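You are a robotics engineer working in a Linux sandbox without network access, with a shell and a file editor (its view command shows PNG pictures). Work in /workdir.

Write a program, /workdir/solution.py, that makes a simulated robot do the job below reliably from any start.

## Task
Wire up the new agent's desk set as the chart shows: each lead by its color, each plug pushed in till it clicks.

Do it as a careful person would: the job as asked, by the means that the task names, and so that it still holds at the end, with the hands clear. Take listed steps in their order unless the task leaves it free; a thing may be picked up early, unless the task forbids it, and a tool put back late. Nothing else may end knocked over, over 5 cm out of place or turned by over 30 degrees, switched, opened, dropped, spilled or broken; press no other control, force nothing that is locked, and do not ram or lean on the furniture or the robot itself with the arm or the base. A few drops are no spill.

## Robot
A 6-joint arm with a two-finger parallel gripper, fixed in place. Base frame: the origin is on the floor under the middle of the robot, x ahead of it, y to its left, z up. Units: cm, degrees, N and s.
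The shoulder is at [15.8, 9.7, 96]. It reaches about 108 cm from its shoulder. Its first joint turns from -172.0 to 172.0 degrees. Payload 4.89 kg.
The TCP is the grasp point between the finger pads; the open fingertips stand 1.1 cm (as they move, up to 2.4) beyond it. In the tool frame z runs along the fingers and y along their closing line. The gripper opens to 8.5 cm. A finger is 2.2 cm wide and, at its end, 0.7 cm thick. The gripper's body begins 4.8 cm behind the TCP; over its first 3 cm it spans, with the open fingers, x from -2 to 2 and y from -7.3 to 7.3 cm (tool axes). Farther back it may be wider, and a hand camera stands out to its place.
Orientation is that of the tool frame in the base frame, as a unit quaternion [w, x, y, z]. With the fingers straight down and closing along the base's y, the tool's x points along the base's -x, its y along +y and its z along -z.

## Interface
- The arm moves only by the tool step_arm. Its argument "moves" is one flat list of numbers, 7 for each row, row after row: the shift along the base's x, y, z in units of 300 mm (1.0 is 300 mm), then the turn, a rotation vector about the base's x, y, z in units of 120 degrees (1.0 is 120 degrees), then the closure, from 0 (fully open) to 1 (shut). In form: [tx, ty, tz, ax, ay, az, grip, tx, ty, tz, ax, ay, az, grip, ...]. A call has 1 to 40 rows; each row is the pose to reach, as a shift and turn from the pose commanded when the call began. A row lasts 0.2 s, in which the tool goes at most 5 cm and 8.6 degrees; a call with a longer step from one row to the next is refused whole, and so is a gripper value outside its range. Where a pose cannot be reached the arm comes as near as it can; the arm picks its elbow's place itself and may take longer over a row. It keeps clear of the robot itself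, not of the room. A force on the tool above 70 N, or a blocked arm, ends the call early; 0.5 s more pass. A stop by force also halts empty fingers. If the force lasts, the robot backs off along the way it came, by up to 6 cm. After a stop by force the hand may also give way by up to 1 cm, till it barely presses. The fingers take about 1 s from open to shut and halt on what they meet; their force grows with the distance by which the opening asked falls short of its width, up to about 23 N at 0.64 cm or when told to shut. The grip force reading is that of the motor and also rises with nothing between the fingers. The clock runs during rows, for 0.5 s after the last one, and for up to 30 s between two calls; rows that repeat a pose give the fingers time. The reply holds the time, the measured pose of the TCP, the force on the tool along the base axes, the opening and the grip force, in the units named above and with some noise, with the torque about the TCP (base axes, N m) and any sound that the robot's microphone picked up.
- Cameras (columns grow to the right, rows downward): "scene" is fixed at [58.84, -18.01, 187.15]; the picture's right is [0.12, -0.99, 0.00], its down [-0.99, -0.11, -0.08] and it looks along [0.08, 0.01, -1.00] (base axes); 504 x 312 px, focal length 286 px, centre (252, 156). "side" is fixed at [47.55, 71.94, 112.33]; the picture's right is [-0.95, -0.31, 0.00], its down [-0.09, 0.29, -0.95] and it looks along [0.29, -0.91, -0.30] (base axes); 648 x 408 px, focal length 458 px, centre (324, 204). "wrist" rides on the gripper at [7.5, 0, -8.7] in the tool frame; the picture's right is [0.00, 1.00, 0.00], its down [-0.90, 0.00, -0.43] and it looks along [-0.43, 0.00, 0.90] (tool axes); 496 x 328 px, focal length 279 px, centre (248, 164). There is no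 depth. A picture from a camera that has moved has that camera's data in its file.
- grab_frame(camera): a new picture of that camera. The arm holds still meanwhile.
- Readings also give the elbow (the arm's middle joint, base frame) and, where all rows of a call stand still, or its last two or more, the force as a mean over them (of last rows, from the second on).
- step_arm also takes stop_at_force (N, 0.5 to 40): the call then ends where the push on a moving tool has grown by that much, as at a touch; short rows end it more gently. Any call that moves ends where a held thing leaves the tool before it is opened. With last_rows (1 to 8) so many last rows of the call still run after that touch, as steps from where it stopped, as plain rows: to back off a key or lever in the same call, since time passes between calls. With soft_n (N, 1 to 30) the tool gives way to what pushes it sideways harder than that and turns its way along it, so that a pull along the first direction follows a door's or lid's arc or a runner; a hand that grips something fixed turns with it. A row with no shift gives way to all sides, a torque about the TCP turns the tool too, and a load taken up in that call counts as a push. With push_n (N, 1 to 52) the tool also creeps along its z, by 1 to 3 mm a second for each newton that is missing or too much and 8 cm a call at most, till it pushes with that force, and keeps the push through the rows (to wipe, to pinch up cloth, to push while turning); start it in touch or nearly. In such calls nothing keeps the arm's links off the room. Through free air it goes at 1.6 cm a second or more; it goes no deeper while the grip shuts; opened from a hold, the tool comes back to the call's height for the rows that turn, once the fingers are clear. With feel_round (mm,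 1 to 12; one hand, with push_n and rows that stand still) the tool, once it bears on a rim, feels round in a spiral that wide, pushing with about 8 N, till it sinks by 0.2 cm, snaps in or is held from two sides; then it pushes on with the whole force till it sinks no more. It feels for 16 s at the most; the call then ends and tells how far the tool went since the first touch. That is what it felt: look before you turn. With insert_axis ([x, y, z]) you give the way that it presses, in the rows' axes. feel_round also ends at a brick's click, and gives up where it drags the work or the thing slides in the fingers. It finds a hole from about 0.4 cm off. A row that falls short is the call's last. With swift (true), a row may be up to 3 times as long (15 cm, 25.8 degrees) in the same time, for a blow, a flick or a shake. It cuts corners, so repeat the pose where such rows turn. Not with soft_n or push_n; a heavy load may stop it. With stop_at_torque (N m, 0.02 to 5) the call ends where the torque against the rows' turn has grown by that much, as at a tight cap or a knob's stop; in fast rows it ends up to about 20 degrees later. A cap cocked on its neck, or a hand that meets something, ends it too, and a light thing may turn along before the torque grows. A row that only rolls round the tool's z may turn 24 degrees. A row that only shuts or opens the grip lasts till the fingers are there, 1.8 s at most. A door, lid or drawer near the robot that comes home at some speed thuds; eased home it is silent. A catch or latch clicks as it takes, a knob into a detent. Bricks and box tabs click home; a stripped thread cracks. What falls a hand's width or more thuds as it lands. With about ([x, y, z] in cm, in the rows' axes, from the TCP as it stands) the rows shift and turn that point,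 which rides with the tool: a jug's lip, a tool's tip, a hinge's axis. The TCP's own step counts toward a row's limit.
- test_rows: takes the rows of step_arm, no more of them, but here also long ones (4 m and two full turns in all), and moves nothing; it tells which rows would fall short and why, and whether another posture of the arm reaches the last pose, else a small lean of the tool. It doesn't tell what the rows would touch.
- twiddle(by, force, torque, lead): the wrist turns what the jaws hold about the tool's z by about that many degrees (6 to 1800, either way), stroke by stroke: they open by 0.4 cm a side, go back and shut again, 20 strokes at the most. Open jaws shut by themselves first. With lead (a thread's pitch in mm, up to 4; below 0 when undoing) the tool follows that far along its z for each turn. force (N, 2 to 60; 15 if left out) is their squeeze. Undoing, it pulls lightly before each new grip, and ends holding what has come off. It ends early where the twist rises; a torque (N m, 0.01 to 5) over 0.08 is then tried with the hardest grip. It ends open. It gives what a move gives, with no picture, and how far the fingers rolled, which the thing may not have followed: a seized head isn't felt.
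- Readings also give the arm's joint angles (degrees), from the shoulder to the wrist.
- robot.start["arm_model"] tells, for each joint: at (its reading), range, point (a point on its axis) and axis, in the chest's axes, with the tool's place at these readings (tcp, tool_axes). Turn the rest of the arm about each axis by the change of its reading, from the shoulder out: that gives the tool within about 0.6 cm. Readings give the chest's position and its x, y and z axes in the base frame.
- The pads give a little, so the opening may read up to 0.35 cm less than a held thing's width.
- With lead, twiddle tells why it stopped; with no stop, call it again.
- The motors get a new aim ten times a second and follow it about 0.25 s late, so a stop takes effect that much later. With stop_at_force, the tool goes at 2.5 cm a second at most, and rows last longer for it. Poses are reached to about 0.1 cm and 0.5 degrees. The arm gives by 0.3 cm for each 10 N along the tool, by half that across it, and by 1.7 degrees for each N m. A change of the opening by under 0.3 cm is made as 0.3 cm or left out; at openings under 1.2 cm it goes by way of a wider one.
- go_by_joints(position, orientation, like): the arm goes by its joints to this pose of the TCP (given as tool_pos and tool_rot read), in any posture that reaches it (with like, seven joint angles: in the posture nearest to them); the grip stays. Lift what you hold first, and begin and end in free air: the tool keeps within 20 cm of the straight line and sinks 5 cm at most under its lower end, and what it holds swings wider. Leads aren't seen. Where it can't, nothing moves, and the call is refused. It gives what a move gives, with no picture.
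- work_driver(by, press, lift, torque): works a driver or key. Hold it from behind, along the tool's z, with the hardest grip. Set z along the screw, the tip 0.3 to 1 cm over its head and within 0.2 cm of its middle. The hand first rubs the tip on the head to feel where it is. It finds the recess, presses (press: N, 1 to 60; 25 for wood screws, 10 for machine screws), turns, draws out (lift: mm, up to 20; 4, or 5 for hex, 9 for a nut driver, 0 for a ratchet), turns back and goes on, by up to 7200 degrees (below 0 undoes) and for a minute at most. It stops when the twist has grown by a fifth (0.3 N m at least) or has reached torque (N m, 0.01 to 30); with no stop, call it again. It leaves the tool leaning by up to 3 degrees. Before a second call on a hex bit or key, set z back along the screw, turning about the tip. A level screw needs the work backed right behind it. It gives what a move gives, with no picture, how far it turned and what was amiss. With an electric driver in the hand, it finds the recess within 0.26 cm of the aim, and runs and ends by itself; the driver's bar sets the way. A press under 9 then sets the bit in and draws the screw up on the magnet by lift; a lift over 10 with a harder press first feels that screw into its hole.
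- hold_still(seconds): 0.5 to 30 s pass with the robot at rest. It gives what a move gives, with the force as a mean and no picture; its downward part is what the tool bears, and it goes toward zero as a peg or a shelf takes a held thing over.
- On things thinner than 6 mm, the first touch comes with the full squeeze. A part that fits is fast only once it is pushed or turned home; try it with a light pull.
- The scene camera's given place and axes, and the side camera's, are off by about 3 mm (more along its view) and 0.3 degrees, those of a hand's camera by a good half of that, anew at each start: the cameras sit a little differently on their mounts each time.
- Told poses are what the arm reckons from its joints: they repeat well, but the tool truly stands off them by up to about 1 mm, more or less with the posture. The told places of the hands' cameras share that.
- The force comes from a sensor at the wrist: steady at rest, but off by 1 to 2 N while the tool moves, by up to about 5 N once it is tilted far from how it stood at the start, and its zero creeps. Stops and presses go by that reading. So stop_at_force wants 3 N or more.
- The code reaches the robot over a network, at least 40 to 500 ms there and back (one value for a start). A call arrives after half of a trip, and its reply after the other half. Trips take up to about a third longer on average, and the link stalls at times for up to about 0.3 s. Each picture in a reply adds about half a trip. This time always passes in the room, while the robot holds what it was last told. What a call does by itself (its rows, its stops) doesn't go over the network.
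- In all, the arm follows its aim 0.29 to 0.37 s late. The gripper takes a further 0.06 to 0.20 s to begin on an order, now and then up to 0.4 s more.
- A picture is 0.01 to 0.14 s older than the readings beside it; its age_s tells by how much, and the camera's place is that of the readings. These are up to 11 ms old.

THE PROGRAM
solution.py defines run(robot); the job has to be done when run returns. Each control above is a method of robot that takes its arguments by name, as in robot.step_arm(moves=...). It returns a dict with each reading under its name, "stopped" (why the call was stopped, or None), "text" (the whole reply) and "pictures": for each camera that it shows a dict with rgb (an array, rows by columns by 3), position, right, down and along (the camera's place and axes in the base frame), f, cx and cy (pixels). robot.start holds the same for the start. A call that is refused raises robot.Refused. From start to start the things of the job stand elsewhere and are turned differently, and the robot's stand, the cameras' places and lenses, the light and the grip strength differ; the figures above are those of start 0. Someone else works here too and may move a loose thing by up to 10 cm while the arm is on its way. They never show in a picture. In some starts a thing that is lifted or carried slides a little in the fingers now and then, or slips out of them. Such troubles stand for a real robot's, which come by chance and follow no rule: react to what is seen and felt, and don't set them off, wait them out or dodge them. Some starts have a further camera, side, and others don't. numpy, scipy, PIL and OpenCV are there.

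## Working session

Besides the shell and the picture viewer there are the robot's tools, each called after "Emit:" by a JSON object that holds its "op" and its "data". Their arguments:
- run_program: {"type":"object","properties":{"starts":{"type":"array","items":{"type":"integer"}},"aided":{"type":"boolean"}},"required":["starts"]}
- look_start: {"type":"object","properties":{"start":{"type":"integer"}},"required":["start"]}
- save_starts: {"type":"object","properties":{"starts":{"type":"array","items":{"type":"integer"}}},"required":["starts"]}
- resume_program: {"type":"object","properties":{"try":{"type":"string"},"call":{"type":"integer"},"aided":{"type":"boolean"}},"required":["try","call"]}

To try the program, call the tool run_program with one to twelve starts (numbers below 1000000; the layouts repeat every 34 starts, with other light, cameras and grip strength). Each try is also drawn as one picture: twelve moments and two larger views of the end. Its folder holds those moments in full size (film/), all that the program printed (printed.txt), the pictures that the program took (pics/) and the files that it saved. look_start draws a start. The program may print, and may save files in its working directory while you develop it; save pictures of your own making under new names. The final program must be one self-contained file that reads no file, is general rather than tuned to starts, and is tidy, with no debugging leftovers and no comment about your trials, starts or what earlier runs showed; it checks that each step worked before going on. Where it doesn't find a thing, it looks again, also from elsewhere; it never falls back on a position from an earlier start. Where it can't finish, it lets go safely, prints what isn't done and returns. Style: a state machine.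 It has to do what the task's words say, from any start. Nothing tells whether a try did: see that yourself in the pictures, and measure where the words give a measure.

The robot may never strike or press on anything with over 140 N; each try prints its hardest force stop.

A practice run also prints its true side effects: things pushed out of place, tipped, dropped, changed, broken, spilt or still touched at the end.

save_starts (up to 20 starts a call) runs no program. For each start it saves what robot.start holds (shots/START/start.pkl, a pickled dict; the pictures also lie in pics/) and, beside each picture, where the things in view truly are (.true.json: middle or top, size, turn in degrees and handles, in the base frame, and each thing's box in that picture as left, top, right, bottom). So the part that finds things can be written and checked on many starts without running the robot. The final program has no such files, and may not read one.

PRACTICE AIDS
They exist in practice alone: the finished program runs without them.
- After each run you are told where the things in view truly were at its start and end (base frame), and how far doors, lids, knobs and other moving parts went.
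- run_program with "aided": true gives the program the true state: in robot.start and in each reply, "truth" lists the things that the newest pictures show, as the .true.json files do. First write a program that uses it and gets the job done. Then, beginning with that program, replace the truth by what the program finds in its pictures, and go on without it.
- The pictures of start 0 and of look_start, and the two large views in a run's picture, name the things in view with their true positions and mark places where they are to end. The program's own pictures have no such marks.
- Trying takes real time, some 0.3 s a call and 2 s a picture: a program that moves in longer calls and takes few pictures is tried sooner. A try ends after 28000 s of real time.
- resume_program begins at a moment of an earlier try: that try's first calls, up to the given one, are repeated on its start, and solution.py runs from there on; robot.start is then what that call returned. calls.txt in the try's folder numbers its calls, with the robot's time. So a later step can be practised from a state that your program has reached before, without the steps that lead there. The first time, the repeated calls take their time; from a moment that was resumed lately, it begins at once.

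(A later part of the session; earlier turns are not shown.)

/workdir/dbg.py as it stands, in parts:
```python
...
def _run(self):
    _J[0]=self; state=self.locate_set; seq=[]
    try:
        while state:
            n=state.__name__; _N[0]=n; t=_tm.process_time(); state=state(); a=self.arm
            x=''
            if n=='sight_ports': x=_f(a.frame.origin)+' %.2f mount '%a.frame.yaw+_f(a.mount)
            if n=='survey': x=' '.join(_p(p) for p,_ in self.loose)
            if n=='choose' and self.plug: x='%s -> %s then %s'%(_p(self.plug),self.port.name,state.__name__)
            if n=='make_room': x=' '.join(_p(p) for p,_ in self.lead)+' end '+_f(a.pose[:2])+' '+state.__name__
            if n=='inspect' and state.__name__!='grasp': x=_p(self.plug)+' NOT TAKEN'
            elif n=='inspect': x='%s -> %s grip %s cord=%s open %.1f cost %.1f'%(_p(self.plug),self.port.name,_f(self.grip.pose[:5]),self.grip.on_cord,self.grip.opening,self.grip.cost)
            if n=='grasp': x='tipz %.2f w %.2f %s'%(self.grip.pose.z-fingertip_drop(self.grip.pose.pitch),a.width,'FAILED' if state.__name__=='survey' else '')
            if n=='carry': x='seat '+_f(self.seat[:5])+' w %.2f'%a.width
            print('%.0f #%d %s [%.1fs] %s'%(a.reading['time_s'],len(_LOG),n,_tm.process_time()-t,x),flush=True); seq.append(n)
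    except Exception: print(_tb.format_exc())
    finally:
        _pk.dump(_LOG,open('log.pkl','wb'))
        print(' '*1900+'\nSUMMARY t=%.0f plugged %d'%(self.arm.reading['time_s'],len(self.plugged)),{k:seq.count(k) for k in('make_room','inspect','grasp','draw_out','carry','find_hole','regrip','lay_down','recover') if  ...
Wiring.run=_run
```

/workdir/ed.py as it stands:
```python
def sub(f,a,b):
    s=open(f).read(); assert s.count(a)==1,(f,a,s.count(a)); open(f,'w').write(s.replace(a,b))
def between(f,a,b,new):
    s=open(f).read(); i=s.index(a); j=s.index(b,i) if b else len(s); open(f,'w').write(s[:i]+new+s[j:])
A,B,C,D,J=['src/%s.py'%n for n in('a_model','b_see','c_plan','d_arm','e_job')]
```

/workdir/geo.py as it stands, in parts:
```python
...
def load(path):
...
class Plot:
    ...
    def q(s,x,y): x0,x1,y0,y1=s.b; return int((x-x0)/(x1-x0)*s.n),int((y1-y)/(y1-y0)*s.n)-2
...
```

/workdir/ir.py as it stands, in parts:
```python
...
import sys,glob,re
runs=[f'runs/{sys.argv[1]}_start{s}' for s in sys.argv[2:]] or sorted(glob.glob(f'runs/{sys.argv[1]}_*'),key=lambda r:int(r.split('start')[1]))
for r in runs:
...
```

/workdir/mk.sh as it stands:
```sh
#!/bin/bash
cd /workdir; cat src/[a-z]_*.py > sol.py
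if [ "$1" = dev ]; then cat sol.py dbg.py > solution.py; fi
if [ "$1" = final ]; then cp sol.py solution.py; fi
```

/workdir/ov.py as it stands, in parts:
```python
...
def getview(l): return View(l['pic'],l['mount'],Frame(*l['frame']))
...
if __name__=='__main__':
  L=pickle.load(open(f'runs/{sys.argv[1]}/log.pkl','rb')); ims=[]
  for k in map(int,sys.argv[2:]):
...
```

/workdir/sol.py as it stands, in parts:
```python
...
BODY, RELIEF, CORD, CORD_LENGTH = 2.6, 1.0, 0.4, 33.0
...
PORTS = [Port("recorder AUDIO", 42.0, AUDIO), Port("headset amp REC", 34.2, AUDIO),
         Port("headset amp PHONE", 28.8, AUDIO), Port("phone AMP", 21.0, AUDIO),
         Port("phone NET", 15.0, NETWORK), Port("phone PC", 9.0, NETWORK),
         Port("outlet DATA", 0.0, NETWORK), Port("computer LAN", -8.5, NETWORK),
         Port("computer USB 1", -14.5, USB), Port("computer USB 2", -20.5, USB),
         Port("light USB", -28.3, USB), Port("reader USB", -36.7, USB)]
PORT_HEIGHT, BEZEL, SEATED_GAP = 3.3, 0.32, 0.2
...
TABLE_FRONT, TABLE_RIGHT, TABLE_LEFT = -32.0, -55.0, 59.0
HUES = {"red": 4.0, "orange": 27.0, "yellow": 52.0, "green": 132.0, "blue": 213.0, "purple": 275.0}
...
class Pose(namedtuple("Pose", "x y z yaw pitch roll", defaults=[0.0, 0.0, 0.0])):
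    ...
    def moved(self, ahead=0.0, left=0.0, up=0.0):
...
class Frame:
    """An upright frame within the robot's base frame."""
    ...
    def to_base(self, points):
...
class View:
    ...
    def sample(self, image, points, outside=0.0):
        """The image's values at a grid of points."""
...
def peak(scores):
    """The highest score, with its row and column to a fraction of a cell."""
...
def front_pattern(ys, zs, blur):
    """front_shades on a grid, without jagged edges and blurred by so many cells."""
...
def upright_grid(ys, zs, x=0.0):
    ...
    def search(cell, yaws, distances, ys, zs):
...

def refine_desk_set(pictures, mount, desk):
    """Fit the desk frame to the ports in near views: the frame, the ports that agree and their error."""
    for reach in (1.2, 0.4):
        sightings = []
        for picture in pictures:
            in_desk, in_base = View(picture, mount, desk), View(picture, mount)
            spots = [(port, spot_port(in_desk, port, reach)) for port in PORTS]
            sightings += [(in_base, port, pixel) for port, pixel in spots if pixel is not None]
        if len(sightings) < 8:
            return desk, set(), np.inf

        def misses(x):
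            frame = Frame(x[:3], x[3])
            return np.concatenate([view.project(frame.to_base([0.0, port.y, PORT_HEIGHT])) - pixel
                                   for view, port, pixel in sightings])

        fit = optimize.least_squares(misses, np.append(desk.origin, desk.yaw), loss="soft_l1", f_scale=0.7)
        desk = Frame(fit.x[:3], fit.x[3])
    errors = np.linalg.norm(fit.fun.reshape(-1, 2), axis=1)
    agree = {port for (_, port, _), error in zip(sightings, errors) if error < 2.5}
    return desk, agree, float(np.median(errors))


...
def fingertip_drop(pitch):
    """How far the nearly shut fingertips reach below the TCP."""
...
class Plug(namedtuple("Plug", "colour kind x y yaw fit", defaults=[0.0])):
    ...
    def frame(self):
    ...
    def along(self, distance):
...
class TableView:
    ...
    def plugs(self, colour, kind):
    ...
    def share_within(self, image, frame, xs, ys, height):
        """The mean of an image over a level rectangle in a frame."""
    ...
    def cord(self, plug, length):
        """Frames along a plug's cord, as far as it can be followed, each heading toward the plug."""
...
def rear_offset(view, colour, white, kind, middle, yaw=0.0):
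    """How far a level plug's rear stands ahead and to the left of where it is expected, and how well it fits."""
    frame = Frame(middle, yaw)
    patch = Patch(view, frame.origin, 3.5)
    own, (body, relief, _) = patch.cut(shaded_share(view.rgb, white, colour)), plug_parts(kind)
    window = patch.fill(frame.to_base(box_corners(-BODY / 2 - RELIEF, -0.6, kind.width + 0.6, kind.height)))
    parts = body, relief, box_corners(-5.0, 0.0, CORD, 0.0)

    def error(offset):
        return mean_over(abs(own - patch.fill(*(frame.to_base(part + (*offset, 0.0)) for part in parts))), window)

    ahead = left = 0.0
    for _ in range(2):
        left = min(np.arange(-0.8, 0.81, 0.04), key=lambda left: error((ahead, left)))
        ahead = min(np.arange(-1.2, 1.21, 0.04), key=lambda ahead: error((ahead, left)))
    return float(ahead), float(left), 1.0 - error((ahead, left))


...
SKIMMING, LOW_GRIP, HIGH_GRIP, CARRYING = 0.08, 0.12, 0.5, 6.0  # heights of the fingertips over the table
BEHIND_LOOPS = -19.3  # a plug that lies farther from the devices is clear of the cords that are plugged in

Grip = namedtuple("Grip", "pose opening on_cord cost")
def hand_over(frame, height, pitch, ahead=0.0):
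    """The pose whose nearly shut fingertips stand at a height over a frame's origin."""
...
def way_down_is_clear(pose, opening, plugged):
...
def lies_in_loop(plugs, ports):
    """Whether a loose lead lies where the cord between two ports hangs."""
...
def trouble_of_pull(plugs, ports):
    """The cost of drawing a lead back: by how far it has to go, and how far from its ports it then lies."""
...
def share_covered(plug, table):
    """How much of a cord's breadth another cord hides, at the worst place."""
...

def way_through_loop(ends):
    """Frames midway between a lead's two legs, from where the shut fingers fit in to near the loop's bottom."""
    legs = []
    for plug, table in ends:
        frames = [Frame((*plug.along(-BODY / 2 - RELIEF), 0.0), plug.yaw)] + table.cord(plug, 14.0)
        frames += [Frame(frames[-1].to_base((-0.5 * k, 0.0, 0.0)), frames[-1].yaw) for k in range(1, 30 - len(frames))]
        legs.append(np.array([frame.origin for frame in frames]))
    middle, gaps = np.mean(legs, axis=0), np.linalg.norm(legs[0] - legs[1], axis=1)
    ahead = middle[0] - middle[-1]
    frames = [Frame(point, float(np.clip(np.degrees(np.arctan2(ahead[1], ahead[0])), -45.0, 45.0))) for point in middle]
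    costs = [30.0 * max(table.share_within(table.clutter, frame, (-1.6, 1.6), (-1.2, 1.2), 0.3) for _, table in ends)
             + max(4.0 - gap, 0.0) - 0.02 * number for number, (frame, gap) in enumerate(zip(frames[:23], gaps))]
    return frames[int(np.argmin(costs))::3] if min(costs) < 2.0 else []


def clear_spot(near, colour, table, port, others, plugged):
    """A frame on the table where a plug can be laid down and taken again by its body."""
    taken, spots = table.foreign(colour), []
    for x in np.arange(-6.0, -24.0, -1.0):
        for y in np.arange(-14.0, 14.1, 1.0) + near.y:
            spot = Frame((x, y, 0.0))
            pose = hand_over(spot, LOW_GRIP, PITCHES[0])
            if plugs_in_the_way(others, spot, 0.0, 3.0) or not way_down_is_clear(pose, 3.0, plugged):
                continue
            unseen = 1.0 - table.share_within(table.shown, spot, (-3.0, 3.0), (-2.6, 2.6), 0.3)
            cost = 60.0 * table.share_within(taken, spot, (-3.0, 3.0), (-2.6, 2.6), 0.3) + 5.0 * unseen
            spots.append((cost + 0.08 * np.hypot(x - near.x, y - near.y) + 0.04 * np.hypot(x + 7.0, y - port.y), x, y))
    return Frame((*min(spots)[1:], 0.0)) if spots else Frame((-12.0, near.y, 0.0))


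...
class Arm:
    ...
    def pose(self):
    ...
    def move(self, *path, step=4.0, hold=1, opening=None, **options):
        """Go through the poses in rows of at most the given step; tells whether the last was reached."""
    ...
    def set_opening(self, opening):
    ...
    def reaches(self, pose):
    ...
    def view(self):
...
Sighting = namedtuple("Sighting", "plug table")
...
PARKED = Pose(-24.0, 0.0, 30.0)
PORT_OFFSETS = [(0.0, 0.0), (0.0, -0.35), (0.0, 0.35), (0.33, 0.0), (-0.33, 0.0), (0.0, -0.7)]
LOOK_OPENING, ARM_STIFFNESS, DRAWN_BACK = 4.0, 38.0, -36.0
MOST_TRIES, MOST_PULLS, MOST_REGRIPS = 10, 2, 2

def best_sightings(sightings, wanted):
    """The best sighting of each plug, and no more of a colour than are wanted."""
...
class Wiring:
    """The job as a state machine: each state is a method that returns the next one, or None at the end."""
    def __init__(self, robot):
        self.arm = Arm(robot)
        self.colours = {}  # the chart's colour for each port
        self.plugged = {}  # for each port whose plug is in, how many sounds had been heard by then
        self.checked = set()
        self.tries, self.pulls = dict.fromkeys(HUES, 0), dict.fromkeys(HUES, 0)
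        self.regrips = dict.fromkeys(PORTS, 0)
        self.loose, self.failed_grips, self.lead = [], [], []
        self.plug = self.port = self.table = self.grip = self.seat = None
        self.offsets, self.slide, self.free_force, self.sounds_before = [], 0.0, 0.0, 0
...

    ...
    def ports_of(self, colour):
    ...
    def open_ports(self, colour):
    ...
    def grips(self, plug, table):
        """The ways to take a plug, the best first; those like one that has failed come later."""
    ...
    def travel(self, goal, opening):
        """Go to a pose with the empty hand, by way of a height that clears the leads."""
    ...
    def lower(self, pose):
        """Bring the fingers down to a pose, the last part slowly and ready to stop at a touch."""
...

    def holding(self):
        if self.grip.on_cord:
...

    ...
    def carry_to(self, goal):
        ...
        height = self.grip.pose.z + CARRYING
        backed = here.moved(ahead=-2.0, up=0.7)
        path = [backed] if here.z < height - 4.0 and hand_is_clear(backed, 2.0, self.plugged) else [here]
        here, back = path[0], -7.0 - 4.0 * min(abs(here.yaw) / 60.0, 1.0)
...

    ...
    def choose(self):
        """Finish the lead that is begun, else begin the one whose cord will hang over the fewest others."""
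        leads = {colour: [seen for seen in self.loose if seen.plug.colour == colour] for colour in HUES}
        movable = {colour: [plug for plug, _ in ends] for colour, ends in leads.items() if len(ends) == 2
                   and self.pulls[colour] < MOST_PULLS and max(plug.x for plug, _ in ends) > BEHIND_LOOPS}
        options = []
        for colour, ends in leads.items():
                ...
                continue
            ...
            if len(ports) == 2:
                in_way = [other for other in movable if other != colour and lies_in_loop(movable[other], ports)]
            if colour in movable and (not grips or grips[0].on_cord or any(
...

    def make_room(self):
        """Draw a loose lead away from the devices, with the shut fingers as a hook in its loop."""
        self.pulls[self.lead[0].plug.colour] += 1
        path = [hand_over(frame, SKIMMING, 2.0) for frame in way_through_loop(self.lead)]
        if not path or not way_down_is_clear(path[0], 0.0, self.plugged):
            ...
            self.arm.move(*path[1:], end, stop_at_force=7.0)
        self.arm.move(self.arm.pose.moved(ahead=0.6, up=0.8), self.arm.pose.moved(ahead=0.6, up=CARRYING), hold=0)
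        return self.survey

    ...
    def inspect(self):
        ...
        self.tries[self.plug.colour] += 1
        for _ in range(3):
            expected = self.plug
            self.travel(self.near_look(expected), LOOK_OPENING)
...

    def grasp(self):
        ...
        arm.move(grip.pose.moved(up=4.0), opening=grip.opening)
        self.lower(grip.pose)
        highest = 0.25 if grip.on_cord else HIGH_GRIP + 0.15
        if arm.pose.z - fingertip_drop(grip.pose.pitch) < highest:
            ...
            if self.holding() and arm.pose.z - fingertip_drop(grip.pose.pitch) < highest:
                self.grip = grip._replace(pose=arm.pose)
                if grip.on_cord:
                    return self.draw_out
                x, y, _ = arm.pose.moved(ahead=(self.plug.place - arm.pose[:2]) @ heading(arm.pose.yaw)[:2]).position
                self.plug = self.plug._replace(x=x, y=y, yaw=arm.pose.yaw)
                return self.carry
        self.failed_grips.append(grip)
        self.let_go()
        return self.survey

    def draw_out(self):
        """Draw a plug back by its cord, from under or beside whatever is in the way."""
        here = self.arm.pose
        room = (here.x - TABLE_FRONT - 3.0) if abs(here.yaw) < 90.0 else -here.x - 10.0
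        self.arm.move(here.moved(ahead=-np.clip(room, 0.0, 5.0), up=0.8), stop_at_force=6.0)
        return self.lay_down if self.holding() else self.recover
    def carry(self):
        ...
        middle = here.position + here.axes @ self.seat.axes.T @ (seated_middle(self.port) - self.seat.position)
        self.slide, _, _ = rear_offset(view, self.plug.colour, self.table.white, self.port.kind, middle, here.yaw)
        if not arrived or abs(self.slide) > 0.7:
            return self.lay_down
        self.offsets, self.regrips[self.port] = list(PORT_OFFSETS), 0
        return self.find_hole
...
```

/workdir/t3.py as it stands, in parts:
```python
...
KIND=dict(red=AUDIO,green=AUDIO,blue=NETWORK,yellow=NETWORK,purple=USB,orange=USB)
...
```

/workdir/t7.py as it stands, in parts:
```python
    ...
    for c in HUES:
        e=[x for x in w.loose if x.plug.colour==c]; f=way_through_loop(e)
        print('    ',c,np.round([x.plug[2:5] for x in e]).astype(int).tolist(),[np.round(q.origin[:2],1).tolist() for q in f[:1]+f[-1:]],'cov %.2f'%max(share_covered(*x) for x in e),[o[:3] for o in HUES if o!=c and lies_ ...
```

View /workdir/v/a.png

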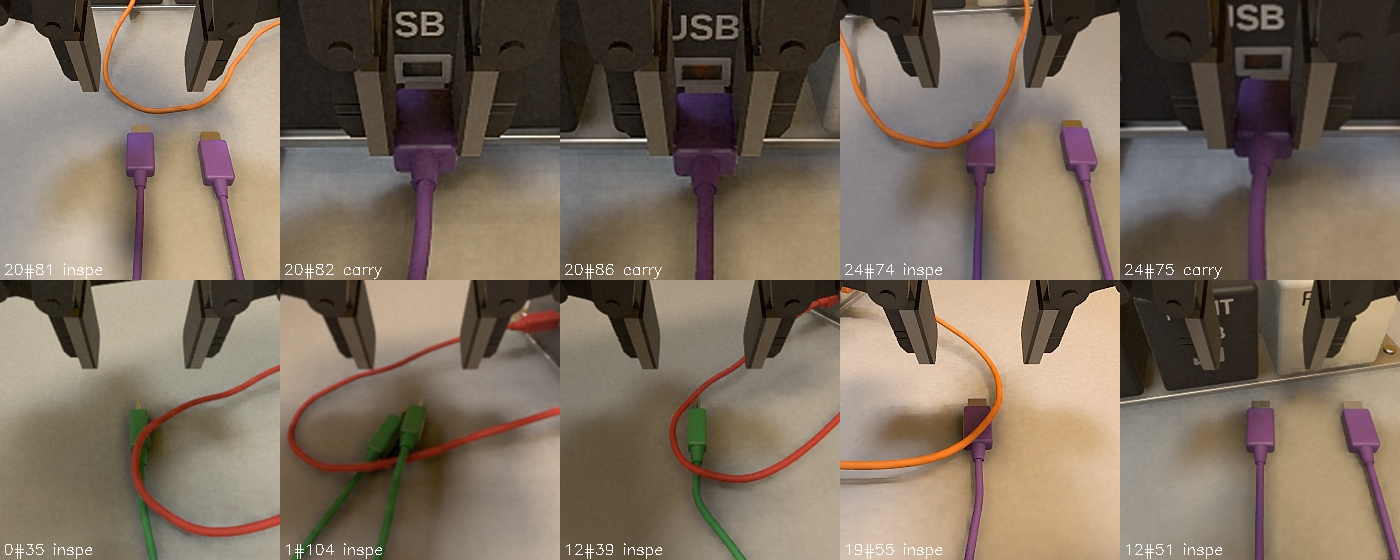

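```bash
cd /workdir && cat > raw.sh <<'E'
#!/bin/bash
# raw.sh RUN pic : the log from the inspect before this picture's carry to the next survey
awk -v k="#$2" '{buf[NR]=$0} $2==k && !s {s=NR} s && NR>s && $3=="survey" {e=NR; exit} END{a=s; while(a>1 && buf[a] !~ / inspect /) a--; if(!e) e=NR; for(i=a;i<e;i++) print buf[i]}' runs/$1/printed.txt | grep -v " None  *$\| 8.0  *$" | sed 's/\[[0-9.]*s\] //; s/^ *//; s/stopped in row [0-9]*: the force on the tool changed.*aske/STOP/; s/\([0-9]\.[0-9][0-9]\)[0-9]*/\1/g; s/headset amp //; s/computer //; s/cord=False//' | grep -v "^[0-9]* #[0-9]* \(grasp\|find_hole\|press_home\|release\)" | cut -c1-140
E
chmod +x raw.sh; grep sight_ports runs/009_*/printed.txt | cut -c1-120; ./raw.sh 009_start20 17; ./raw.sh 009_start20 82; ./raw.sh 009_start20 86;  ./raw.sh 009_start24 75 | head -6; ./raw.sh 009_start24 79
```

```text
runs/009_start0/printed.txt:24 #7 sight_ports [0.4s] (86.59 -15.51 74.06) -0.05 mount (0.07 0.04 -0.07)
runs/009_start1/printed.txt:19 #7 sight_ports [0.4s] (76.58 -25.47 73.92) 0.01 mount (-0.09 0.07 0.03)
runs/009_start12/printed.txt:20 #7 sight_ports [0.4s] (71.63 -35.47 74.23) 0.10 mount (0.09 0.06 -0.06)
runs/009_start14/printed.txt:21 #7 sight_ports [0.4s] (76.60 -25.47 74.09) 0.02 mount (-0.18 0.22 0.01)
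runs/009_start19/printed.txt:20 #7 sight_ports [0.4s] (71.59 -30.56 74.04) -0.08 mount (-0.03 -0.15 0.05)
runs/009_start20/printed.txt:21 #7 sight_ports [0.4s] (71.57 -35.62 74.16) -0.00 mount (0.12 0.19 -0.04)
runs/009_start24/printed.txt:22 #7 sight_ports [0.4s] (81.63 -15.52 74.09) -0.03 mount (0.08 0.02 0.09)
runs/009_start8/printed.txt:19 #7 sight_ports [0.4s] (71.63 -35.55 74.11) 0.00 mount (-0.03 -0.04 0.52)
69 #16 inspect ora(-5.8 -27.4 11 f0.93) -> reader USB grip (-6.63 -27.61 2.76 11.31 18.00)  open 2.9 cost 0.0
fingers 0.0 at z 0.13 -> z 0.14 w 1.72 F (0.23 0.41 0.02)
rear y=-36.6 0.04 -0.08 fit 0.95
87 #17 carry seat (-2.33 -36.70 5.63 0.00 18.13) w 1.72
call (-2.91 -36.65 5.61) F (-10.76 5.98 -0.50) w 1.68 13.0 stopped in row 12: the force on the tool changed by as much as was ask 
call (-2.23 -36.65 5.61) F (-9.64 3.02 0.68) w 1.68 16.82  snap
634 #81 inspect pur(-20.0 -20.8 -1 f0.94) -> USB 1 grip (-20.86 -20.82 2.76 -0.52 18.00)  open 2.9 cost 0.0
fingers 0.0 at z 0.12 -> z 0.12 w 1.72 F (-0.31 -0.04 -0.06)
rear y=-14.4 0.00 -0.04 fit 0.96
655 #82 carry seat (-2.43 -14.50 5.61 0.00 17.95) w 1.72
call (-3.22 -14.56 5.63) F (-2.40 0.10 -1.60) w 1.72 13.0 STOP 
call (-3.21 -14.54 5.25) F (-2.20 -0.40 -0.80) w 1.68 13.0 stopped in row 10: the force on the tool changed by as much as was ask 
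call (-3.21 -14.55 5.92) F (-1.90 -0.40 -0.20) w 1.68 13.0 stopped in row 10: the force on the tool changed by as much as was ask 
call (-3.22 -14.19 5.61) F (-1.60 -0.30 -0.60) w 1.68 13.0 stopped in row 10: the force on the tool changed by as much as was ask 
call (-3.22 -14.82 5.61) F (-1.50 0.50 -0.60) w 1.68 13.0 stopped in row 10: the force on the tool changed by as much as was ask 
call (-3.19 -14.57 4.94) F (-1.30 0.20 -0.90) w 1.68 13.0 stopped in row 10: the force on the tool changed by as much as was ask 
698 #82 lay_down 
709 #85 inspect pur(-18.0 -27.6 -73 f0.92) -> light USB grip (-18.26 -26.77 2.76 -72.71 18.00)  open 2.9 cost 0.0
fingers 0.0 at z 0.20 -> z 0.22 w 1.68 F (0.15 0.16 0.35)
rear y=-28.3 0.12 0.00 fit 0.92
728 #86 carry seat (-2.31 -28.30 5.71 0.00 18.11) w 1.68
call (-3.14 -28.40 5.68) F (-1.80 -0.00 -0.60) w 1.68 13.0 stopped in row 11: the force on the tool changed by as much as was ask 
call (-3.13 -28.34 5.31) F (-1.70 -0.00 -0.80) w 1.68 13.0 stopped in row 10: the force on the tool changed by as much as was ask 
call (-3.15 -28.35 6.06) F (-1.80 -0.00 -0.80) w 1.68 13.0 stopped in row 11: the force on the tool changed by as much as was ask 
call (-2.76 -28.15 5.75) F (-10.41 -2.40 0.80) w 1.68 13.0  
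call (-2.23 -28.15 5.74) F (-14.65 -1.55 0.28) w 1.68 8.69  snap
570 #74 inspect pur(-18.5 -31.4 -7 f0.90) -> USB 1 grip (-20.08 -31.17 3.14 -7.28 18.00)  open 2.9 cost 2.2
fingers 0.0 at z 0.49 -> z 0.50 w 1.71 F (-0.16 -0.66 0.71)
rear y=-14.5 0.08 0.04 fit 0.94
592 #75 carry seat (-3.05 -14.50 5.99 0.00 17.99) w 1.71
call (-3.84 -14.57 6.01) F (-2.60 -0.90 -0.50) w 1.71 13.0 stopped in row 10: the force on the tool changed by as much as was ask 
call (-3.90 -14.57 5.67) F (-1.80 -1.00 0.60) w 1.71 13.0 stopped in row 10: the force on the tool changed by as much as was ask 
642 #78 inspect pur(-6.0 -14.6 2 f0.92) -> USB 1 grip (-6.85 -14.59 2.76 2.46 18.00)  open 2.9 cost 0.0
fingers 0.0 at z 0.14 -> z 0.15 w 1.71 F (-0.94 -0.31 0.05)
rear y=-14.5 -0.04 0.00 fit 0.97
657 #79 carry seat (-2.33 -14.50 5.64 0.00 17.96) w 1.71
call (-2.71 -14.52 5.63) F (-9.09 1.05 -0.05) w 1.71 13.0  
call (-2.18 -14.55 5.64) F (-11.62 0.20 0.57) w 1.68 10.60  snap
```

```bash
cd /workdir && for s in 1 12 19; do grep -h "make_room \[" runs/009_start$s/printed.txt | cut -c1-130 | sed 's/make_room \[0.0s\]//; s/ f0\.[0-9]*//g'; done; python - <<'E'
import re
for s in (0,1,8,12,19,20,24):
    L=open(f'/workdir/runs/009_start{s}/printed.txt').read().split('\n'); o=[]
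    for i,l in enumerate(L):
        if 'make_room [' in l and 'survey' in l:
            c=re.search(r'\] (\w+)\(',l)[1]; n=next(x for x in L[i+1:] if ' survey [' in x)
            o.append(c+' '+'/'.join('%s,%s'%m for m in re.findall(c+r'\((\S+) (\S+) ',n)))
    print(s,' | '.join(o))
E
```

```text
155 #28  pur(-20.9 -27.9 34) pur(-17.5 -32.9 31) end (-35.43 -39.76) survey
394 #63  gre(-5.2 31.5 19) gre(-3.2 25.8 17) end (-35.36 23.15) survey
512 #78  blu(-16.7 -1.8 43) blu(-18.4 -0.2 19) end (-35.44 -10.11) survey
737 #113  gre(-9.2 33.1 32) gre(-14.5 35.9 29) end (-35.44 23.91) survey
43 #10  gre(-17.4 30.6 -27) gre(-14.6 35.9 -27) end (-35.41 40.85) survey
70 #13  ora(-9.9 -24.0 -25) ora(-7.2 -18.6 -25) end (-35.43 -14.26) survey
92 #16  gre(-20.1 32.0 -23) gre(-17.9 37.4 -20) end (-35.46 40.72) survey
358 #47  ora(-19.5 -20.5 -14) ora(-18.2 -15.0 -12) end (-35.40 -13.50) survey
590 #73  blu(-6.1 -1.9 8) blu(-5.2 -7.9 6) end (-35.46 -7.46) survey
129 #20  gre(-20.1 30.0 -7) gre(-19.3 35.9 -7) end (-35.52 35.02) survey
151 #23  pur(-19.3 -19.2 6) pur(-18.3 -27.1 -0) end (-35.33 -23.57) survey
172 #26  gre(-20.1 30.0 -8) gre(-19.3 35.9 -8) end (-35.43 35.10) survey
386 #48  pur(-19.5 -19.2 6) pur(-18.3 -27.0 2) end (-35.46 -24.39) survey
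523 #60  blu(-15.8 0.6 -8) blu(-16.6 -5.3 -7) end (-35.43 0.41) survey
607 #67  blu(-16.1 1.9 -8) blu(-16.2 0.1 11) end (-35.44 0.71) survey
0 gre -19.1,34.9/-18.6,40.7 | ora -18.7,-22.3/-21.1,-17.0 | gre -19.2,34.9/-18.7,40.7 | ora -18.7,-22.3/-21.1,-17.0 | blu -18.6,-3.8/-18.4,-9.7
1 pur -22.2,-28.6/-19.5,-34.0 | gre -19.8,28.7/-18.3,23.4 | blu -21.4,-1.3/-19.5,-3.7 | gre -21.1,32.1/-18.9,27.4
8 red -18.6,25.8/-20.2,20.3 | ora -18.3,-7.1/-19.4,-12.8 | red -18.6,25.8/-20.2,20.3 | blu -19.6,0.0/-18.1,5.5 | blu -20.7,0.0/-18.0,1.8
12 gre -20.1,32.0/-17.9,37.4 | ora -19.5,-20.6/-18.2,-15.0 | gre -20.2,32.0/-17.9,37.4 | ora -19.5,-20.5/-18.2,-15.0 | blu -18.8,-3.1/-18.1,-8.8
19 gre -20.0,30.0/-19.3,35.9 | pur -19.5,-19.2/-18.3,-27.0 | gre -20.0,30.0/-19.2,36.0 | pur -19.5,-19.2/-18.3,-27.0 | blu -18.8,0.8/-19.0,-4.9 | blu -18.9,2.2/-18.5,-0.1
20 pur -18.6,-24.4/-18.4,-18.5 | blu -19.4,-0.5/-18.0,-6.3 | red -18.7,21.5/-18.4,15.7 | red -18.8,21.5/-18.4,15.7 | pur -19.9,-25.5/-17.8,-23.8 | blu -17.6,-2.7/-18.5,-1.0
24 blu -20.2,0.5/-18.3,-5.1 | red -18.4,29.9/-19.0,24.2 | red -18.5,29.9/-19.3,24.2 | pur -18.5,-31.4/-18.9,-37.2 | blu -20.1,-1.8/-18.2,-3.7
```

```bash
cd /workdir && python - <<'E'
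from ed import *
sub(A,'def refine_desk_set','''def port_aside(view, port):
    """How far a port stands to the left of its place, seen over the plug that is held before it; 0 if unclear."""
    cell, margin = 0.03, 12
    across, up = (round((size / 2 + 0.2) / cell) + margin for size in port.kind.hole)
    ys, zs = port.y - cell * np.arange(-across, across + 1), PORT_HEIGHT + cell * np.arange(up, -margin - 2, -1)
    pattern = front_pattern(ys, zs, 2.0)[margin:-margin, margin:-margin]
    score, _, column = peak(cv2.matchTemplate(view.sample(view.grey, upright_grid(ys, zs)), pattern, cv2.TM_CCOEFF_NORMED))
    return -cell * (column - margin) if score > 0.7 else 0.0


def refine_desk_set''')
E
./mk.sh; cat > t8.py <<'E'
import sys,glob,pickle,re
from sol import *
import sol
from ov import getview
sc=[];pk=sol.peak
def p2(s): r=pk(s); sc.append(r[0]); return r
sol.peak=p2
for r in sorted(glob.glob(f'runs/{sys.argv[1]}_*')):
    L=pickle.load(open(r+'/log.pkl','rb')); T=open(r+'/printed.txt').read(); o=[]
    for k,l in enumerate(L):
        if l['tag']!='carry': continue
        port=min(PORTS,key=lambda p:abs(p.y-l['pose'][1])); a=port_aside(getview(l),port)
        t=T[T.index('#%d carry'%(k+1))-120:]; left=float(re.search(r'rear y=\S+ \S+ (\S+)',t)[1]); t=t[:t.index(' survey ') if ' survey ' in t else None]
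        m=re.search(r'call \(\S+ (\S+) \S+\) F \(\S+ (\S+) .*snap',t)
        if m: o.append((a-left,float(m[1])-port.y+float(m[2])/67,sc[-1],a))
    o=np.array(o); print(r[9:],'vis %.2f+-%.2f'%(o[:,0].mean(),o[:,0].std()),'port only %.2f+-%.2f'%(o[:,3].mean(),o[:,3].std()),'felt %.2f+-%.2f'%(o[:,1].mean(),o[:,1].std()),'corr %.2f %.2f'%(np.corrcoef(o[:,0],o[:,1])[0,1],np.corrcoef(o[:,3],o[:,1])[0,1]),'score min %.2f'%o[:,2].min())
E
python t8.py 009
```

```text
start0 vis -0.04+-0.02 port only -0.02+-0.01 felt -0.03+-0.02 corr 0.45 -0.31 score min 0.96
start1 vis -0.03+-0.04 port only 0.00+-0.02 felt -0.05+-0.02 corr 0.76 0.62 score min 0.97
start12 vis 0.01+-0.02 port only 0.03+-0.01 felt 0.02+-0.02 corr 0.15 -0.16 score min 0.95
start14 vis -0.05+-0.02 port only -0.01+-0.01 felt -0.05+-0.02 corr -0.10 -0.05 score min 0.95
start19 vis -0.00+-0.03 port only 0.02+-0.03 felt 0.00+-0.03 corr 0.54 0.40 score min 0.92
start20 vis 0.08+-0.03 port only 0.05+-0.01 felt 0.11+-0.02 corr 0.13 0.20 score min 0.91
start24 vis -0.01+-0.03 port only 0.00+-0.01 felt -0.03+-0.02 corr -0.06 -0.10 score min 0.90
start8 vis 0.02+-0.02 port only 0.02+-0.02 felt 0.03+-0.02 corr 0.03 0.18 score min 0.95
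```

```bash
cd /workdir && python - <<'E'
from ed import *
sub(C,'''BEHIND_LOOPS = -19.3  # a plug that lies farther from the devices is clear of the cords that are plugged in
''','''BEHIND_LOOPS = -19.5  # a plug that lies farther from the devices is clear of the cords that are plugged in
HOOK_END, REARMOST = -38.5, -23.5  # how far back a lead's loop, and a plug, may be drawn
''')
between(C,'def way_through_loop','def clear_spot','''def leg_points(plug, table):
    """Points 0.5 cm apart along the first 14 cm of a plug's cord, straight on where it isn't seen."""
    frames = [Frame((*plug.along(-BODY / 2 - RELIEF), 0.0), plug.yaw)] + table.cord(plug, 14.0)
    unseen = [frames[-1].to_base((-0.5 * k, 0.0, 0.0)) for k in range(1, 30 - len(frames))]
    return np.array([frame.origin for frame in frames] + unseen)


def hook_path(ends):
    """Frames from within a loose lead's loop to behind it; none if the fingers would catch another cord there."""
    legs = [leg_points(*end) for end in ends]
    middle, gaps = np.mean(legs, axis=0), np.linalg.norm(legs[0] - legs[1], axis=1)
    ahead = middle[0] - middle[-1]
    yaw = float(np.clip(np.degrees(np.arctan2(ahead[1], ahead[0])), -45.0, 45.0))
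    frames = [Frame(point, yaw) for point in middle]
    frames += [Frame((x, middle[-1][1], 0.0)) for x in np.arange(HOOK_END, middle[-1][0] - 1.0, 1.5)[::-1]]

    def taken(images, frame):
        return max(table.share_within(image, frame, (-1.6, 1.6), (-1.2, 1.2), height)
                   for (_, table), image in zip(ends, images) for height in (0.3, 1.5))

    foreign, clutter = [table.foreign(plug.colour) for plug, table in ends], [table.clutter for _, table in ends]
    first = max([number + 1 for number, frame in enumerate(frames) if taken(foreign, frame) > 0.02], default=0)
    entries = [(20.0 * taken(clutter, frames[number]) + max(3.6 - gaps[number], 0.0) + 0.02 * abs(number - 20), number)
               for number in range(first, 27)]
    cost, entry = min(entries, default=(np.inf, 0))
    return frames[entry:len(middle):3] + frames[len(middle):] if cost < 1.5 else []


''')
sub(C,'for x in np.arange(-6.0, -24.0, -1.0):','for x in np.arange(-6.0, -21.5, -1.0):')
between(J,'PORT_OFFSETS =','MOST_TRIES,','''PORT_OFFSETS = [(0.0, 0.0), (0.0, -0.2), (0.0, 0.2), (0.0, -0.4), (0.0, 0.4), (0.18, 0.0), (-0.18, 0.0), (0.0, -0.6),
                (0.0, -0.8), (0.0, 0.6)]
LOOK_OPENING, ARM_STIFFNESS = 4.0, 38.0
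''')
sub(J,'self.loose, self.failed_grips, self.lead = [], [], []','self.loose, self.failed_grips, self.lead, self.hook = [], [], [], []')
sub(J,'''    def holding(self):''','''    def lower_to_table(self, pose):
        """Bring the fingertips down till they skim the table; tells whether they got there."""
        self.lower(pose.moved(up=-0.5))
        if self.arm.pose.z - pose.z > 0.1:
            return False
        return self.arm.move(self.arm.pose.moved(up=0.12), hold=0)

    def holding(self):''')
sub(J,'''        backed = here.moved(ahead=-2.0, up=0.7)
''','''        backed = here.moved(ahead=-float(np.clip(self.plug.x - REARMOST, 0.0, 2.0)), up=0.7)
''')
between(J,'''        movable = {colour:''','''        options = []''','''        plugs = {colour: [plug for plug, _ in ends] for colour, ends in leads.items()}
        near = [colour for colour in HUES if len(leads[colour]) == 2 and np.mean([plug.x for plug in plugs[colour]]) > BEHIND_LOOPS]
        hooks = {colour: hook_path(leads[colour]) if self.pulls[colour] < MOST_PULLS else [] for colour in near}
''')
between(J,'''                in_way = [other for other in movable''','''    def make_room''','''                in_way = [other for other in near if other != colour and lies_in_loop(plugs[other], ports)]
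            if hooks.get(colour) and (not grips or grips[0].on_cord or any(
                    lies_in_loop(plugs[colour], self.ports_of(done)) for done in HUES if not self.open_ports(done))):
                in_way.insert(0, colour)
            to_pull = [other for other in in_way if hooks[other]]
            if not grips and not to_pull:
                continue
            cost = 20.0 * (len(ends) < len(ports)) - 30.0 * (len(ports) == 1) + 0.5 * self.tries[colour]
            cost += (grips[0].cost if grips else 0.0) + 5.0 * max(share_covered(*end) for end in ends)
            cost += sum(trouble_of_pull(plugs[other], self.ports_of(other)) + 6.0 * (not hooks[other]) for other in in_way)
            options.append((cost + 0.02 * abs(plug.y - self.arm.pose.y), plug, port, to_pull))
        if not options:
            self.empty_surveys += 1
            return self.survey if self.empty_surveys < 3 else self.check_ports
        _, self.plug, self.port, to_pull = min(options, key=lambda option: option[0])
        if to_pull:
            self.lead, self.hook = leads[to_pull[0]], hooks[to_pull[0]]
            return self.make_room
        return self.inspect

''')
between(J,'''        path = [hand_over(frame, SKIMMING, 2.0)''','''        self.arm.move(self.arm.pose.moved(ahead=0.6, up=0.8)''','''        path = [hand_over(frame, SKIMMING, 2.0) for frame in self.hook]
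        while path and not self.arm.reaches(path[-1]):
            path.pop()
        if not path or not way_down_is_clear(path[0], 0.0, self.plugged):
            return self.choose
        self.travel(path[0].moved(up=CARRYING), 0.0)
        if self.lower_to_table(path[0]):
            self.arm.move(*(pose._replace(z=self.arm.pose.z) for pose in path[1:]), stop_at_force=7.0)
''')
between(J,'''        self.lower(grip.pose)
        highest''','''                self.grip = grip._replace(pose=arm.pose)''','''        if grip.on_cord:
            down = self.lower_to_table(grip.pose)
        else:
            self.lower(grip.pose)
            down = arm.pose.z - fingertip_drop(grip.pose.pitch) < HIGH_GRIP + 0.15
        if down:
            height = arm.pose.z
            arm.set_opening(0.0)
            if self.holding() and arm.pose.z < height + 0.15:
''')
sub(J,'''        room = (here.x - TABLE_FRONT - 3.0) if abs(here.yaw) < 90.0 else -here.x - 10.0
''','''        room = self.plug.x - REARMOST if abs(here.yaw) < 90.0 else -here.x - 10.0
''')
sub(J,'''        self.slide, _, _ = rear_offset(view, self.plug.colour, self.table.white, self.port.kind, middle, here.yaw)
        if not arrived or abs(self.slide) > 0.7:
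            return self.lay_down
''','''        self.slide, left, _ = rear_offset(view, self.plug.colour, self.table.white, self.port.kind, middle, here.yaw)
        if not arrived or abs(self.slide) > 0.7:
            return self.lay_down
        self.seat = self.seat.moved(left=port_aside(view, self.port) - float(np.clip(left, -0.1, 0.1)))
''')
sub(J,'''            for _ in range(2):
                if np.abs(arm.pose.position - start.position).max() > 0.09:''','''            for _ in range(3):
                if np.any(np.abs(arm.pose.position - start.position) > (0.15, 0.05, 0.06)):''')
E
./mk.sh dev; sed -i 's/f=way_through_loop(e)/f=hook_path(e)/' t7.py; python t7.py | grep -v "\]\] cov 0.00"; cat > t9.py <<'E'
"""replay a choose: t9.py RUN n n n (survey pictures)"""
import sys,pickle
from sol import *
from ov import table
from t3 import KIND
L=pickle.load(open(f'runs/{sys.argv[1]}/log.pkl','rb')); S=[]
class R: start=dict(tool_rot=[0,0,1,0],tool_pos=[0,0,20])
w=Wiring(R()); w.colours=dict(zip(PORTS,'red red green green blue yellow blue yellow purple orange purple orange'.split()))
for k in map(int,sys.argv[2:]):
    l=L[k-1]; w.plugged={p:0 for p in PORTS if p.name in l['plugged']}; t=table(l); S+=[Sighting(q,t) for c in HUES for q in t.plugs(c,KIND[c])]
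w.loose=best_sightings(S,{c:len(w.open_ports(c)) for c in HUES})
n=w.choose(); print(n.__name__,w.plug.colour,w.port.name,w.lead and w.lead[0].plug.colour)
for c in HUES:
    e=[x for x in w.loose if x.plug.colour==c]
    if e: f=hook_path(e) if len(e)==2 else []; print('  ',c,np.round([x.plug[2:5] for x in e]).astype(int).tolist(),[np.round(q.origin[:2],1).tolist() for q in f[:1]+f[-1:]],'cov %.2f'%max(share_covered(*x) for x in e))
E
python t9.py 009_start14 39 40 41 42 43 | head -9;  python t9.py 009_start14 8 9 10
```

```text
1 []
   inspect yellow computer LAN []
     red [[-4, 22, 1], [-4, 16, 0]] [] cov 0.39 ['gre', 'blu']
     orange [[-13, -17, -28], [-10, -11, -29]] [[-24.6, -6.8], [-38.5, -6.5]] cov 0.70 ['pur']
     green [[-5, 32, 19], [-3, 26, 17]] [] cov 0.00 ['red']
8 []
   make_room blue phone NET yellow
15 []
   make_room blue phone NET yellow
     purple [[-3, -25, -31], [-6, -30, -31]] [] cov 0.01 ['ora']
20 []
   make_room orange reader USB purple
     orange [[-7, -22, 10], [-6, -28, 12]] [] cov 0.00 ['pur']
24 []
   make_room yellow computer LAN blue
31 []
   make_room orange reader USB purple
     red [[-5, 17, 14], [-6, 23, 14]] [[-17.4, 16.6], [-38.5, 15.8]] cov 0.99 ['gre', 'blu']
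make_room yellow computer LAN blue
   yellow [[-4, 6, 25], [-7, 12, 27]] [] cov 0.40
   green [[-19, 35, -7]] [] cov 0.00
   blue [[-10, -3, -42], [-6, 1, -43]] [[-19.3, 9.0], [-38.5, 9.6]] cov 0.61
   purple [[-19, -32, 14], [-19, -34, 21]] [[-30.4, -37.0], [-38.5, -38.4]] cov 0.00
make_room red recorder AUDIO green
   red [[-9, 26, 20], [-6, 21, 20]] [[-19.0, 19.2], [-38.5, 18.0]] cov 0.00
   orange [[-9, -21, 25], [-11, -16, 25]] [[-20.9, -23.5], [-38.5, -25.3]] cov 0.00
   yellow [[-7, 12, 26], [-4, 6, 25]] [] cov 0.43
   green [[-21, 31, -24], [-18, 37, -24]] [[-30.7, 38.9], [-38.5, 40.5]] cov 0.00
   blue [[-10, -3, -40], [-6, 1, -40]] [[-19.4, 9.0], [-38.5, 9.6]] cov 0.53
   purple [[-16, -27, 36], [-13, -32, 35]] [[-24.5, -36.8], [-38.5, -39.1]] cov 0.00
```

```bash
cd /workdir && sed -i "s/print(' '\*1900/print(' '*2400/" dbg.py && ./mk.sh dev
```

```text
(no output)
```

Emit:
{"op": "run_program", "data": {"starts": [1,14,31,2,3,4,5,6,7,9,10,11]}}

```text
start 1: the program ran to its end; ended at 686 s after 438 calls; force stops 0; side effects: none; picture: runs/010_start1/film.png
truly, at the start (base frame, cm): red lead middle [61.9, -6.4, 74.4]; red plug middle [73.1, -3.5, 74.6], turned -88.0 degrees; red plug middle [73.1, -9.4, 74.5], turned -91.0 degrees; green lead middle [62.0, -0.6, 74.4]; green plug middle [71.5, 6.1, 74.5], turned -70.0 degrees; green plug middle [73.6, 0.5, 74.5], turned -71.0 degrees; blue lead middle [49.0, -32.4, 74.4]; blue plug middle [58.4, -25.5, 74.6], turned -70.0 degrees; blue plug middle [60.5, -31.3, 74.8], turned -69.0 degrees; yellow lead middle [55.4, -22.3, 74.3]; yellow plug middle [63.4, -14.2, 74.6], turned -57.0 degrees; yellow plug middle [66.6, -19.2, 74.6], turned -57.0 degrees; purple lead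 middle [48.2, -62.0, 74.3]; purple plug middle [55.6, -53.4, 74.5], turned -56.0 degrees; purple plug middle [59.0, -58.4, 74.5], turned -56.0 degrees; orange lead middle [55.9, -34.3, 74.3]
truly, at the end (base frame, cm): red lead middle [64.3, 12.7, 75.8]; red plug middle [75.3, 16.5, 77.3], turned -90.0 degrees; red plug middle [75.3, 8.7, 77.3], turned -90.0 degrees; green lead middle [64.3, -0.5, 75.7]; green plug middle [75.3, 3.3, 77.3], turned -90.0 degrees; green plug middle [75.3, -4.5, 77.3], turned -90.0 degrees; blue lead middle [64.7, -17.9, 75.8]; blue plug middle [75.3, -10.5, 77.3], turned -90.0 degrees; blue plug middle [75.3, -25.5, 77.3], turned -90.0 degrees; yellow lead middle [65.0, -25.1, 75.7]; yellow plug middle [75.3, -16.5, 77.3], turned -90.0 degrees; yellow plug middle [75.3, -34.0, 77.3], turned -90.0 degrees; purple lead middle [64.6, -46.9, 75.7]; purple plug middle [75.1, -40.0, 77.3], turned -90.0 degrees; purple plug middle [75.1, -53.8, 77.3], turned -90.0 degrees; orange lead middle [64.8, -54.1, 75.8]
                                                                                                                                                                                                                                                                                                                                                                                                                                                                                                                                                                                                                                                                                                                                                                                                                                                                                                                                                                                                                                                                                                                                                                                                                                                                                                                                                                                           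                                                                                                                                                                                                                                                                                                                                                                                                                                                                                                                                                                                                                                                                                                                                                                                                                                                                                                                                                                                                                                                                                                 
SUMMARY t=686 plugged 12 {'make_room': 2, 'inspect': 12, 'grasp': 12, 'carry': 12, 'find_hole': 12} []

start 14: the program ran to its end; ended at 744 s after 431 calls; force stops 0; side effects: none; picture: runs/010_start14/film.png
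truly, at the start (base frame, cm): red lead middle [58.8, -5.8, 74.3]; red plug middle [68.3, 0.9, 74.5], turned -70.0 degrees; red plug middle [70.4, -4.8, 74.5], turned -70.0 degrees; green lead middle [47.1, 12.8, 74.3]; green plug middle [58.5, 10.9, 74.5], turned -115.0 degrees; green plug middle [56.0, 5.4, 74.5], turned -115.0 degrees; blue lead middle [60.3, -19.4, 74.4]; blue plug middle [70.3, -25.1, 74.7], turned -132.0 degrees; blue plug middle [66.5, -29.2, 74.7], turned -132.0 degrees; yellow lead middle [60.9, -21.3, 74.4]; yellow plug middle [69.7, -13.7, 74.7], turned -64.0 degrees; yellow plug middle [72.3, -19.1, 74.6], turned -65.0 degrees; purple lead middle [53.1, -61.6, 74.3]; purple plug middle [60.2, -52.7, 74.5], turned -54.0 degrees; purple plug middle [63.7, -57.5, 74.5], turned -54.0 degrees; orange lead middle [56.8, -48.5, 74.3]
truly, at the end (base frame, cm): red lead middle [64.3, 12.6, 75.8]; red plug middle [75.4, 16.5, 77.3], turned -90.0 degrees; red plug middle [75.4, 8.7, 77.3], turned -90.0 degrees; green lead middle [64.4, -1.4, 75.8]; green plug middle [75.3, 3.3, 77.3], turned -90.0 degrees; green plug middle [75.3, -4.5, 77.3], turned -90.0 degrees; blue lead middle [66.1, -17.5, 76.0]; blue plug middle [75.3, -25.5, 77.3], turned -90.0 degrees; blue plug middle [75.3, -10.6, 77.3], turned -90.0 degrees; yellow lead middle [65.0, -25.3, 75.6]; yellow plug middle [75.3, -16.5, 77.3], turned -90.0 degrees; yellow plug middle [75.3, -34.0, 77.3], turned -90.0 degrees; purple lead middle [64.6, -46.9, 75.8]; purple plug middle [75.1, -40.1, 77.3], turned -90.0 degrees; purple plug middle [75.1, -53.9, 77.3], turned -90.0 degrees; orange lead middle [64.8, -54.2, 75.7]
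                                                                                                                                                                                                                                                                                                                                                                                                                                                                                                                                                                                                                                                                                                                                                                                                                                                                                                                                                                                                                                                                                                                                                                                                                                                                                                                                                                                                                                                                                                                                                                                                                                                                                                                                                                                                                                                                                                                                                                                                                                                                                                                                                                                                                                                                                                                                                                                                                                                              
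SUMMARY t=744 plugged 12 {'make_room': 4, 'inspect': 13, 'grasp': 13, 'draw_out': 1, 'carry': 12, 'find_hole': 12, 'lay_down': 1} []

start 31: the program ran to its end; ended at 753 s after 416 calls; force stops 0; side effects: none; picture: runs/010_start31/film.png
truly, at the start (base frame, cm): red lead middle [60.4, -8.5, 74.3]; red plug middle [70.5, -2.7, 74.5], turned -75.0 degrees; red plug middle [72.0, -8.5, 74.5], turned -76.0 degrees; green lead middle [47.2, -1.8, 74.3]; green plug middle [57.8, 3.1, 74.5], turned -80.0 degrees; green plug middle [58.8, -2.9, 74.5], turned -80.0 degrees; blue lead middle [51.9, -26.2, 74.3]; blue plug middle [63.3, -24.2, 74.6], turned -95.0 degrees; blue plug middle [62.8, -30.2, 74.6], turned -95.0 degrees; yellow lead middle [60.7, -15.8, 74.5]; yellow plug middle [71.8, -13.3, 74.6], turned -94.0 degrees; yellow plug middle [71.9, -19.6, 74.6], turned -96.0 degrees; purple lead middle [47.8, -60.4, 74.3]; purple plug middle [55.6, -52.1, 74.5], turned -59.0 degrees; purple plug middle [58.7, -57.3, 74.5], turned -59.0 degrees; orange lead middle [56.2, -47.6, 74.3]
truly, at the end (base frame, cm): red lead middle [64.3, 12.6, 75.8]; red plug middle [75.3, 16.5, 77.3], turned -90.0 degrees; red plug middle [75.4, 8.7, 77.3], turned -90.0 degrees; green lead middle [64.3, -0.7, 75.8]; green plug middle [75.3, 3.3, 77.3], turned -90.0 degrees; green plug middle [75.3, -4.5, 77.3], turned -90.0 degrees; blue lead middle [64.7, -17.9, 75.8]; blue plug middle [75.3, -10.5, 77.3], turned -90.0 degrees; blue plug middle [75.3, -25.5, 77.3], turned -90.0 degrees; yellow lead middle [65.0, -25.3, 75.7]; yellow plug middle [75.3, -16.5, 77.3], turned -90.0 degrees; yellow plug middle [75.3, -34.0, 77.3], turned -90.0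 degrees; purple lead middle [64.6, -46.8, 75.8]; purple plug middle [75.1, -40.0, 77.3], turned -90.0 degrees; purple plug middle [75.1, -53.8, 77.3], turned -90.0 degrees; orange lead middle [64.8, -53.8, 75.8]
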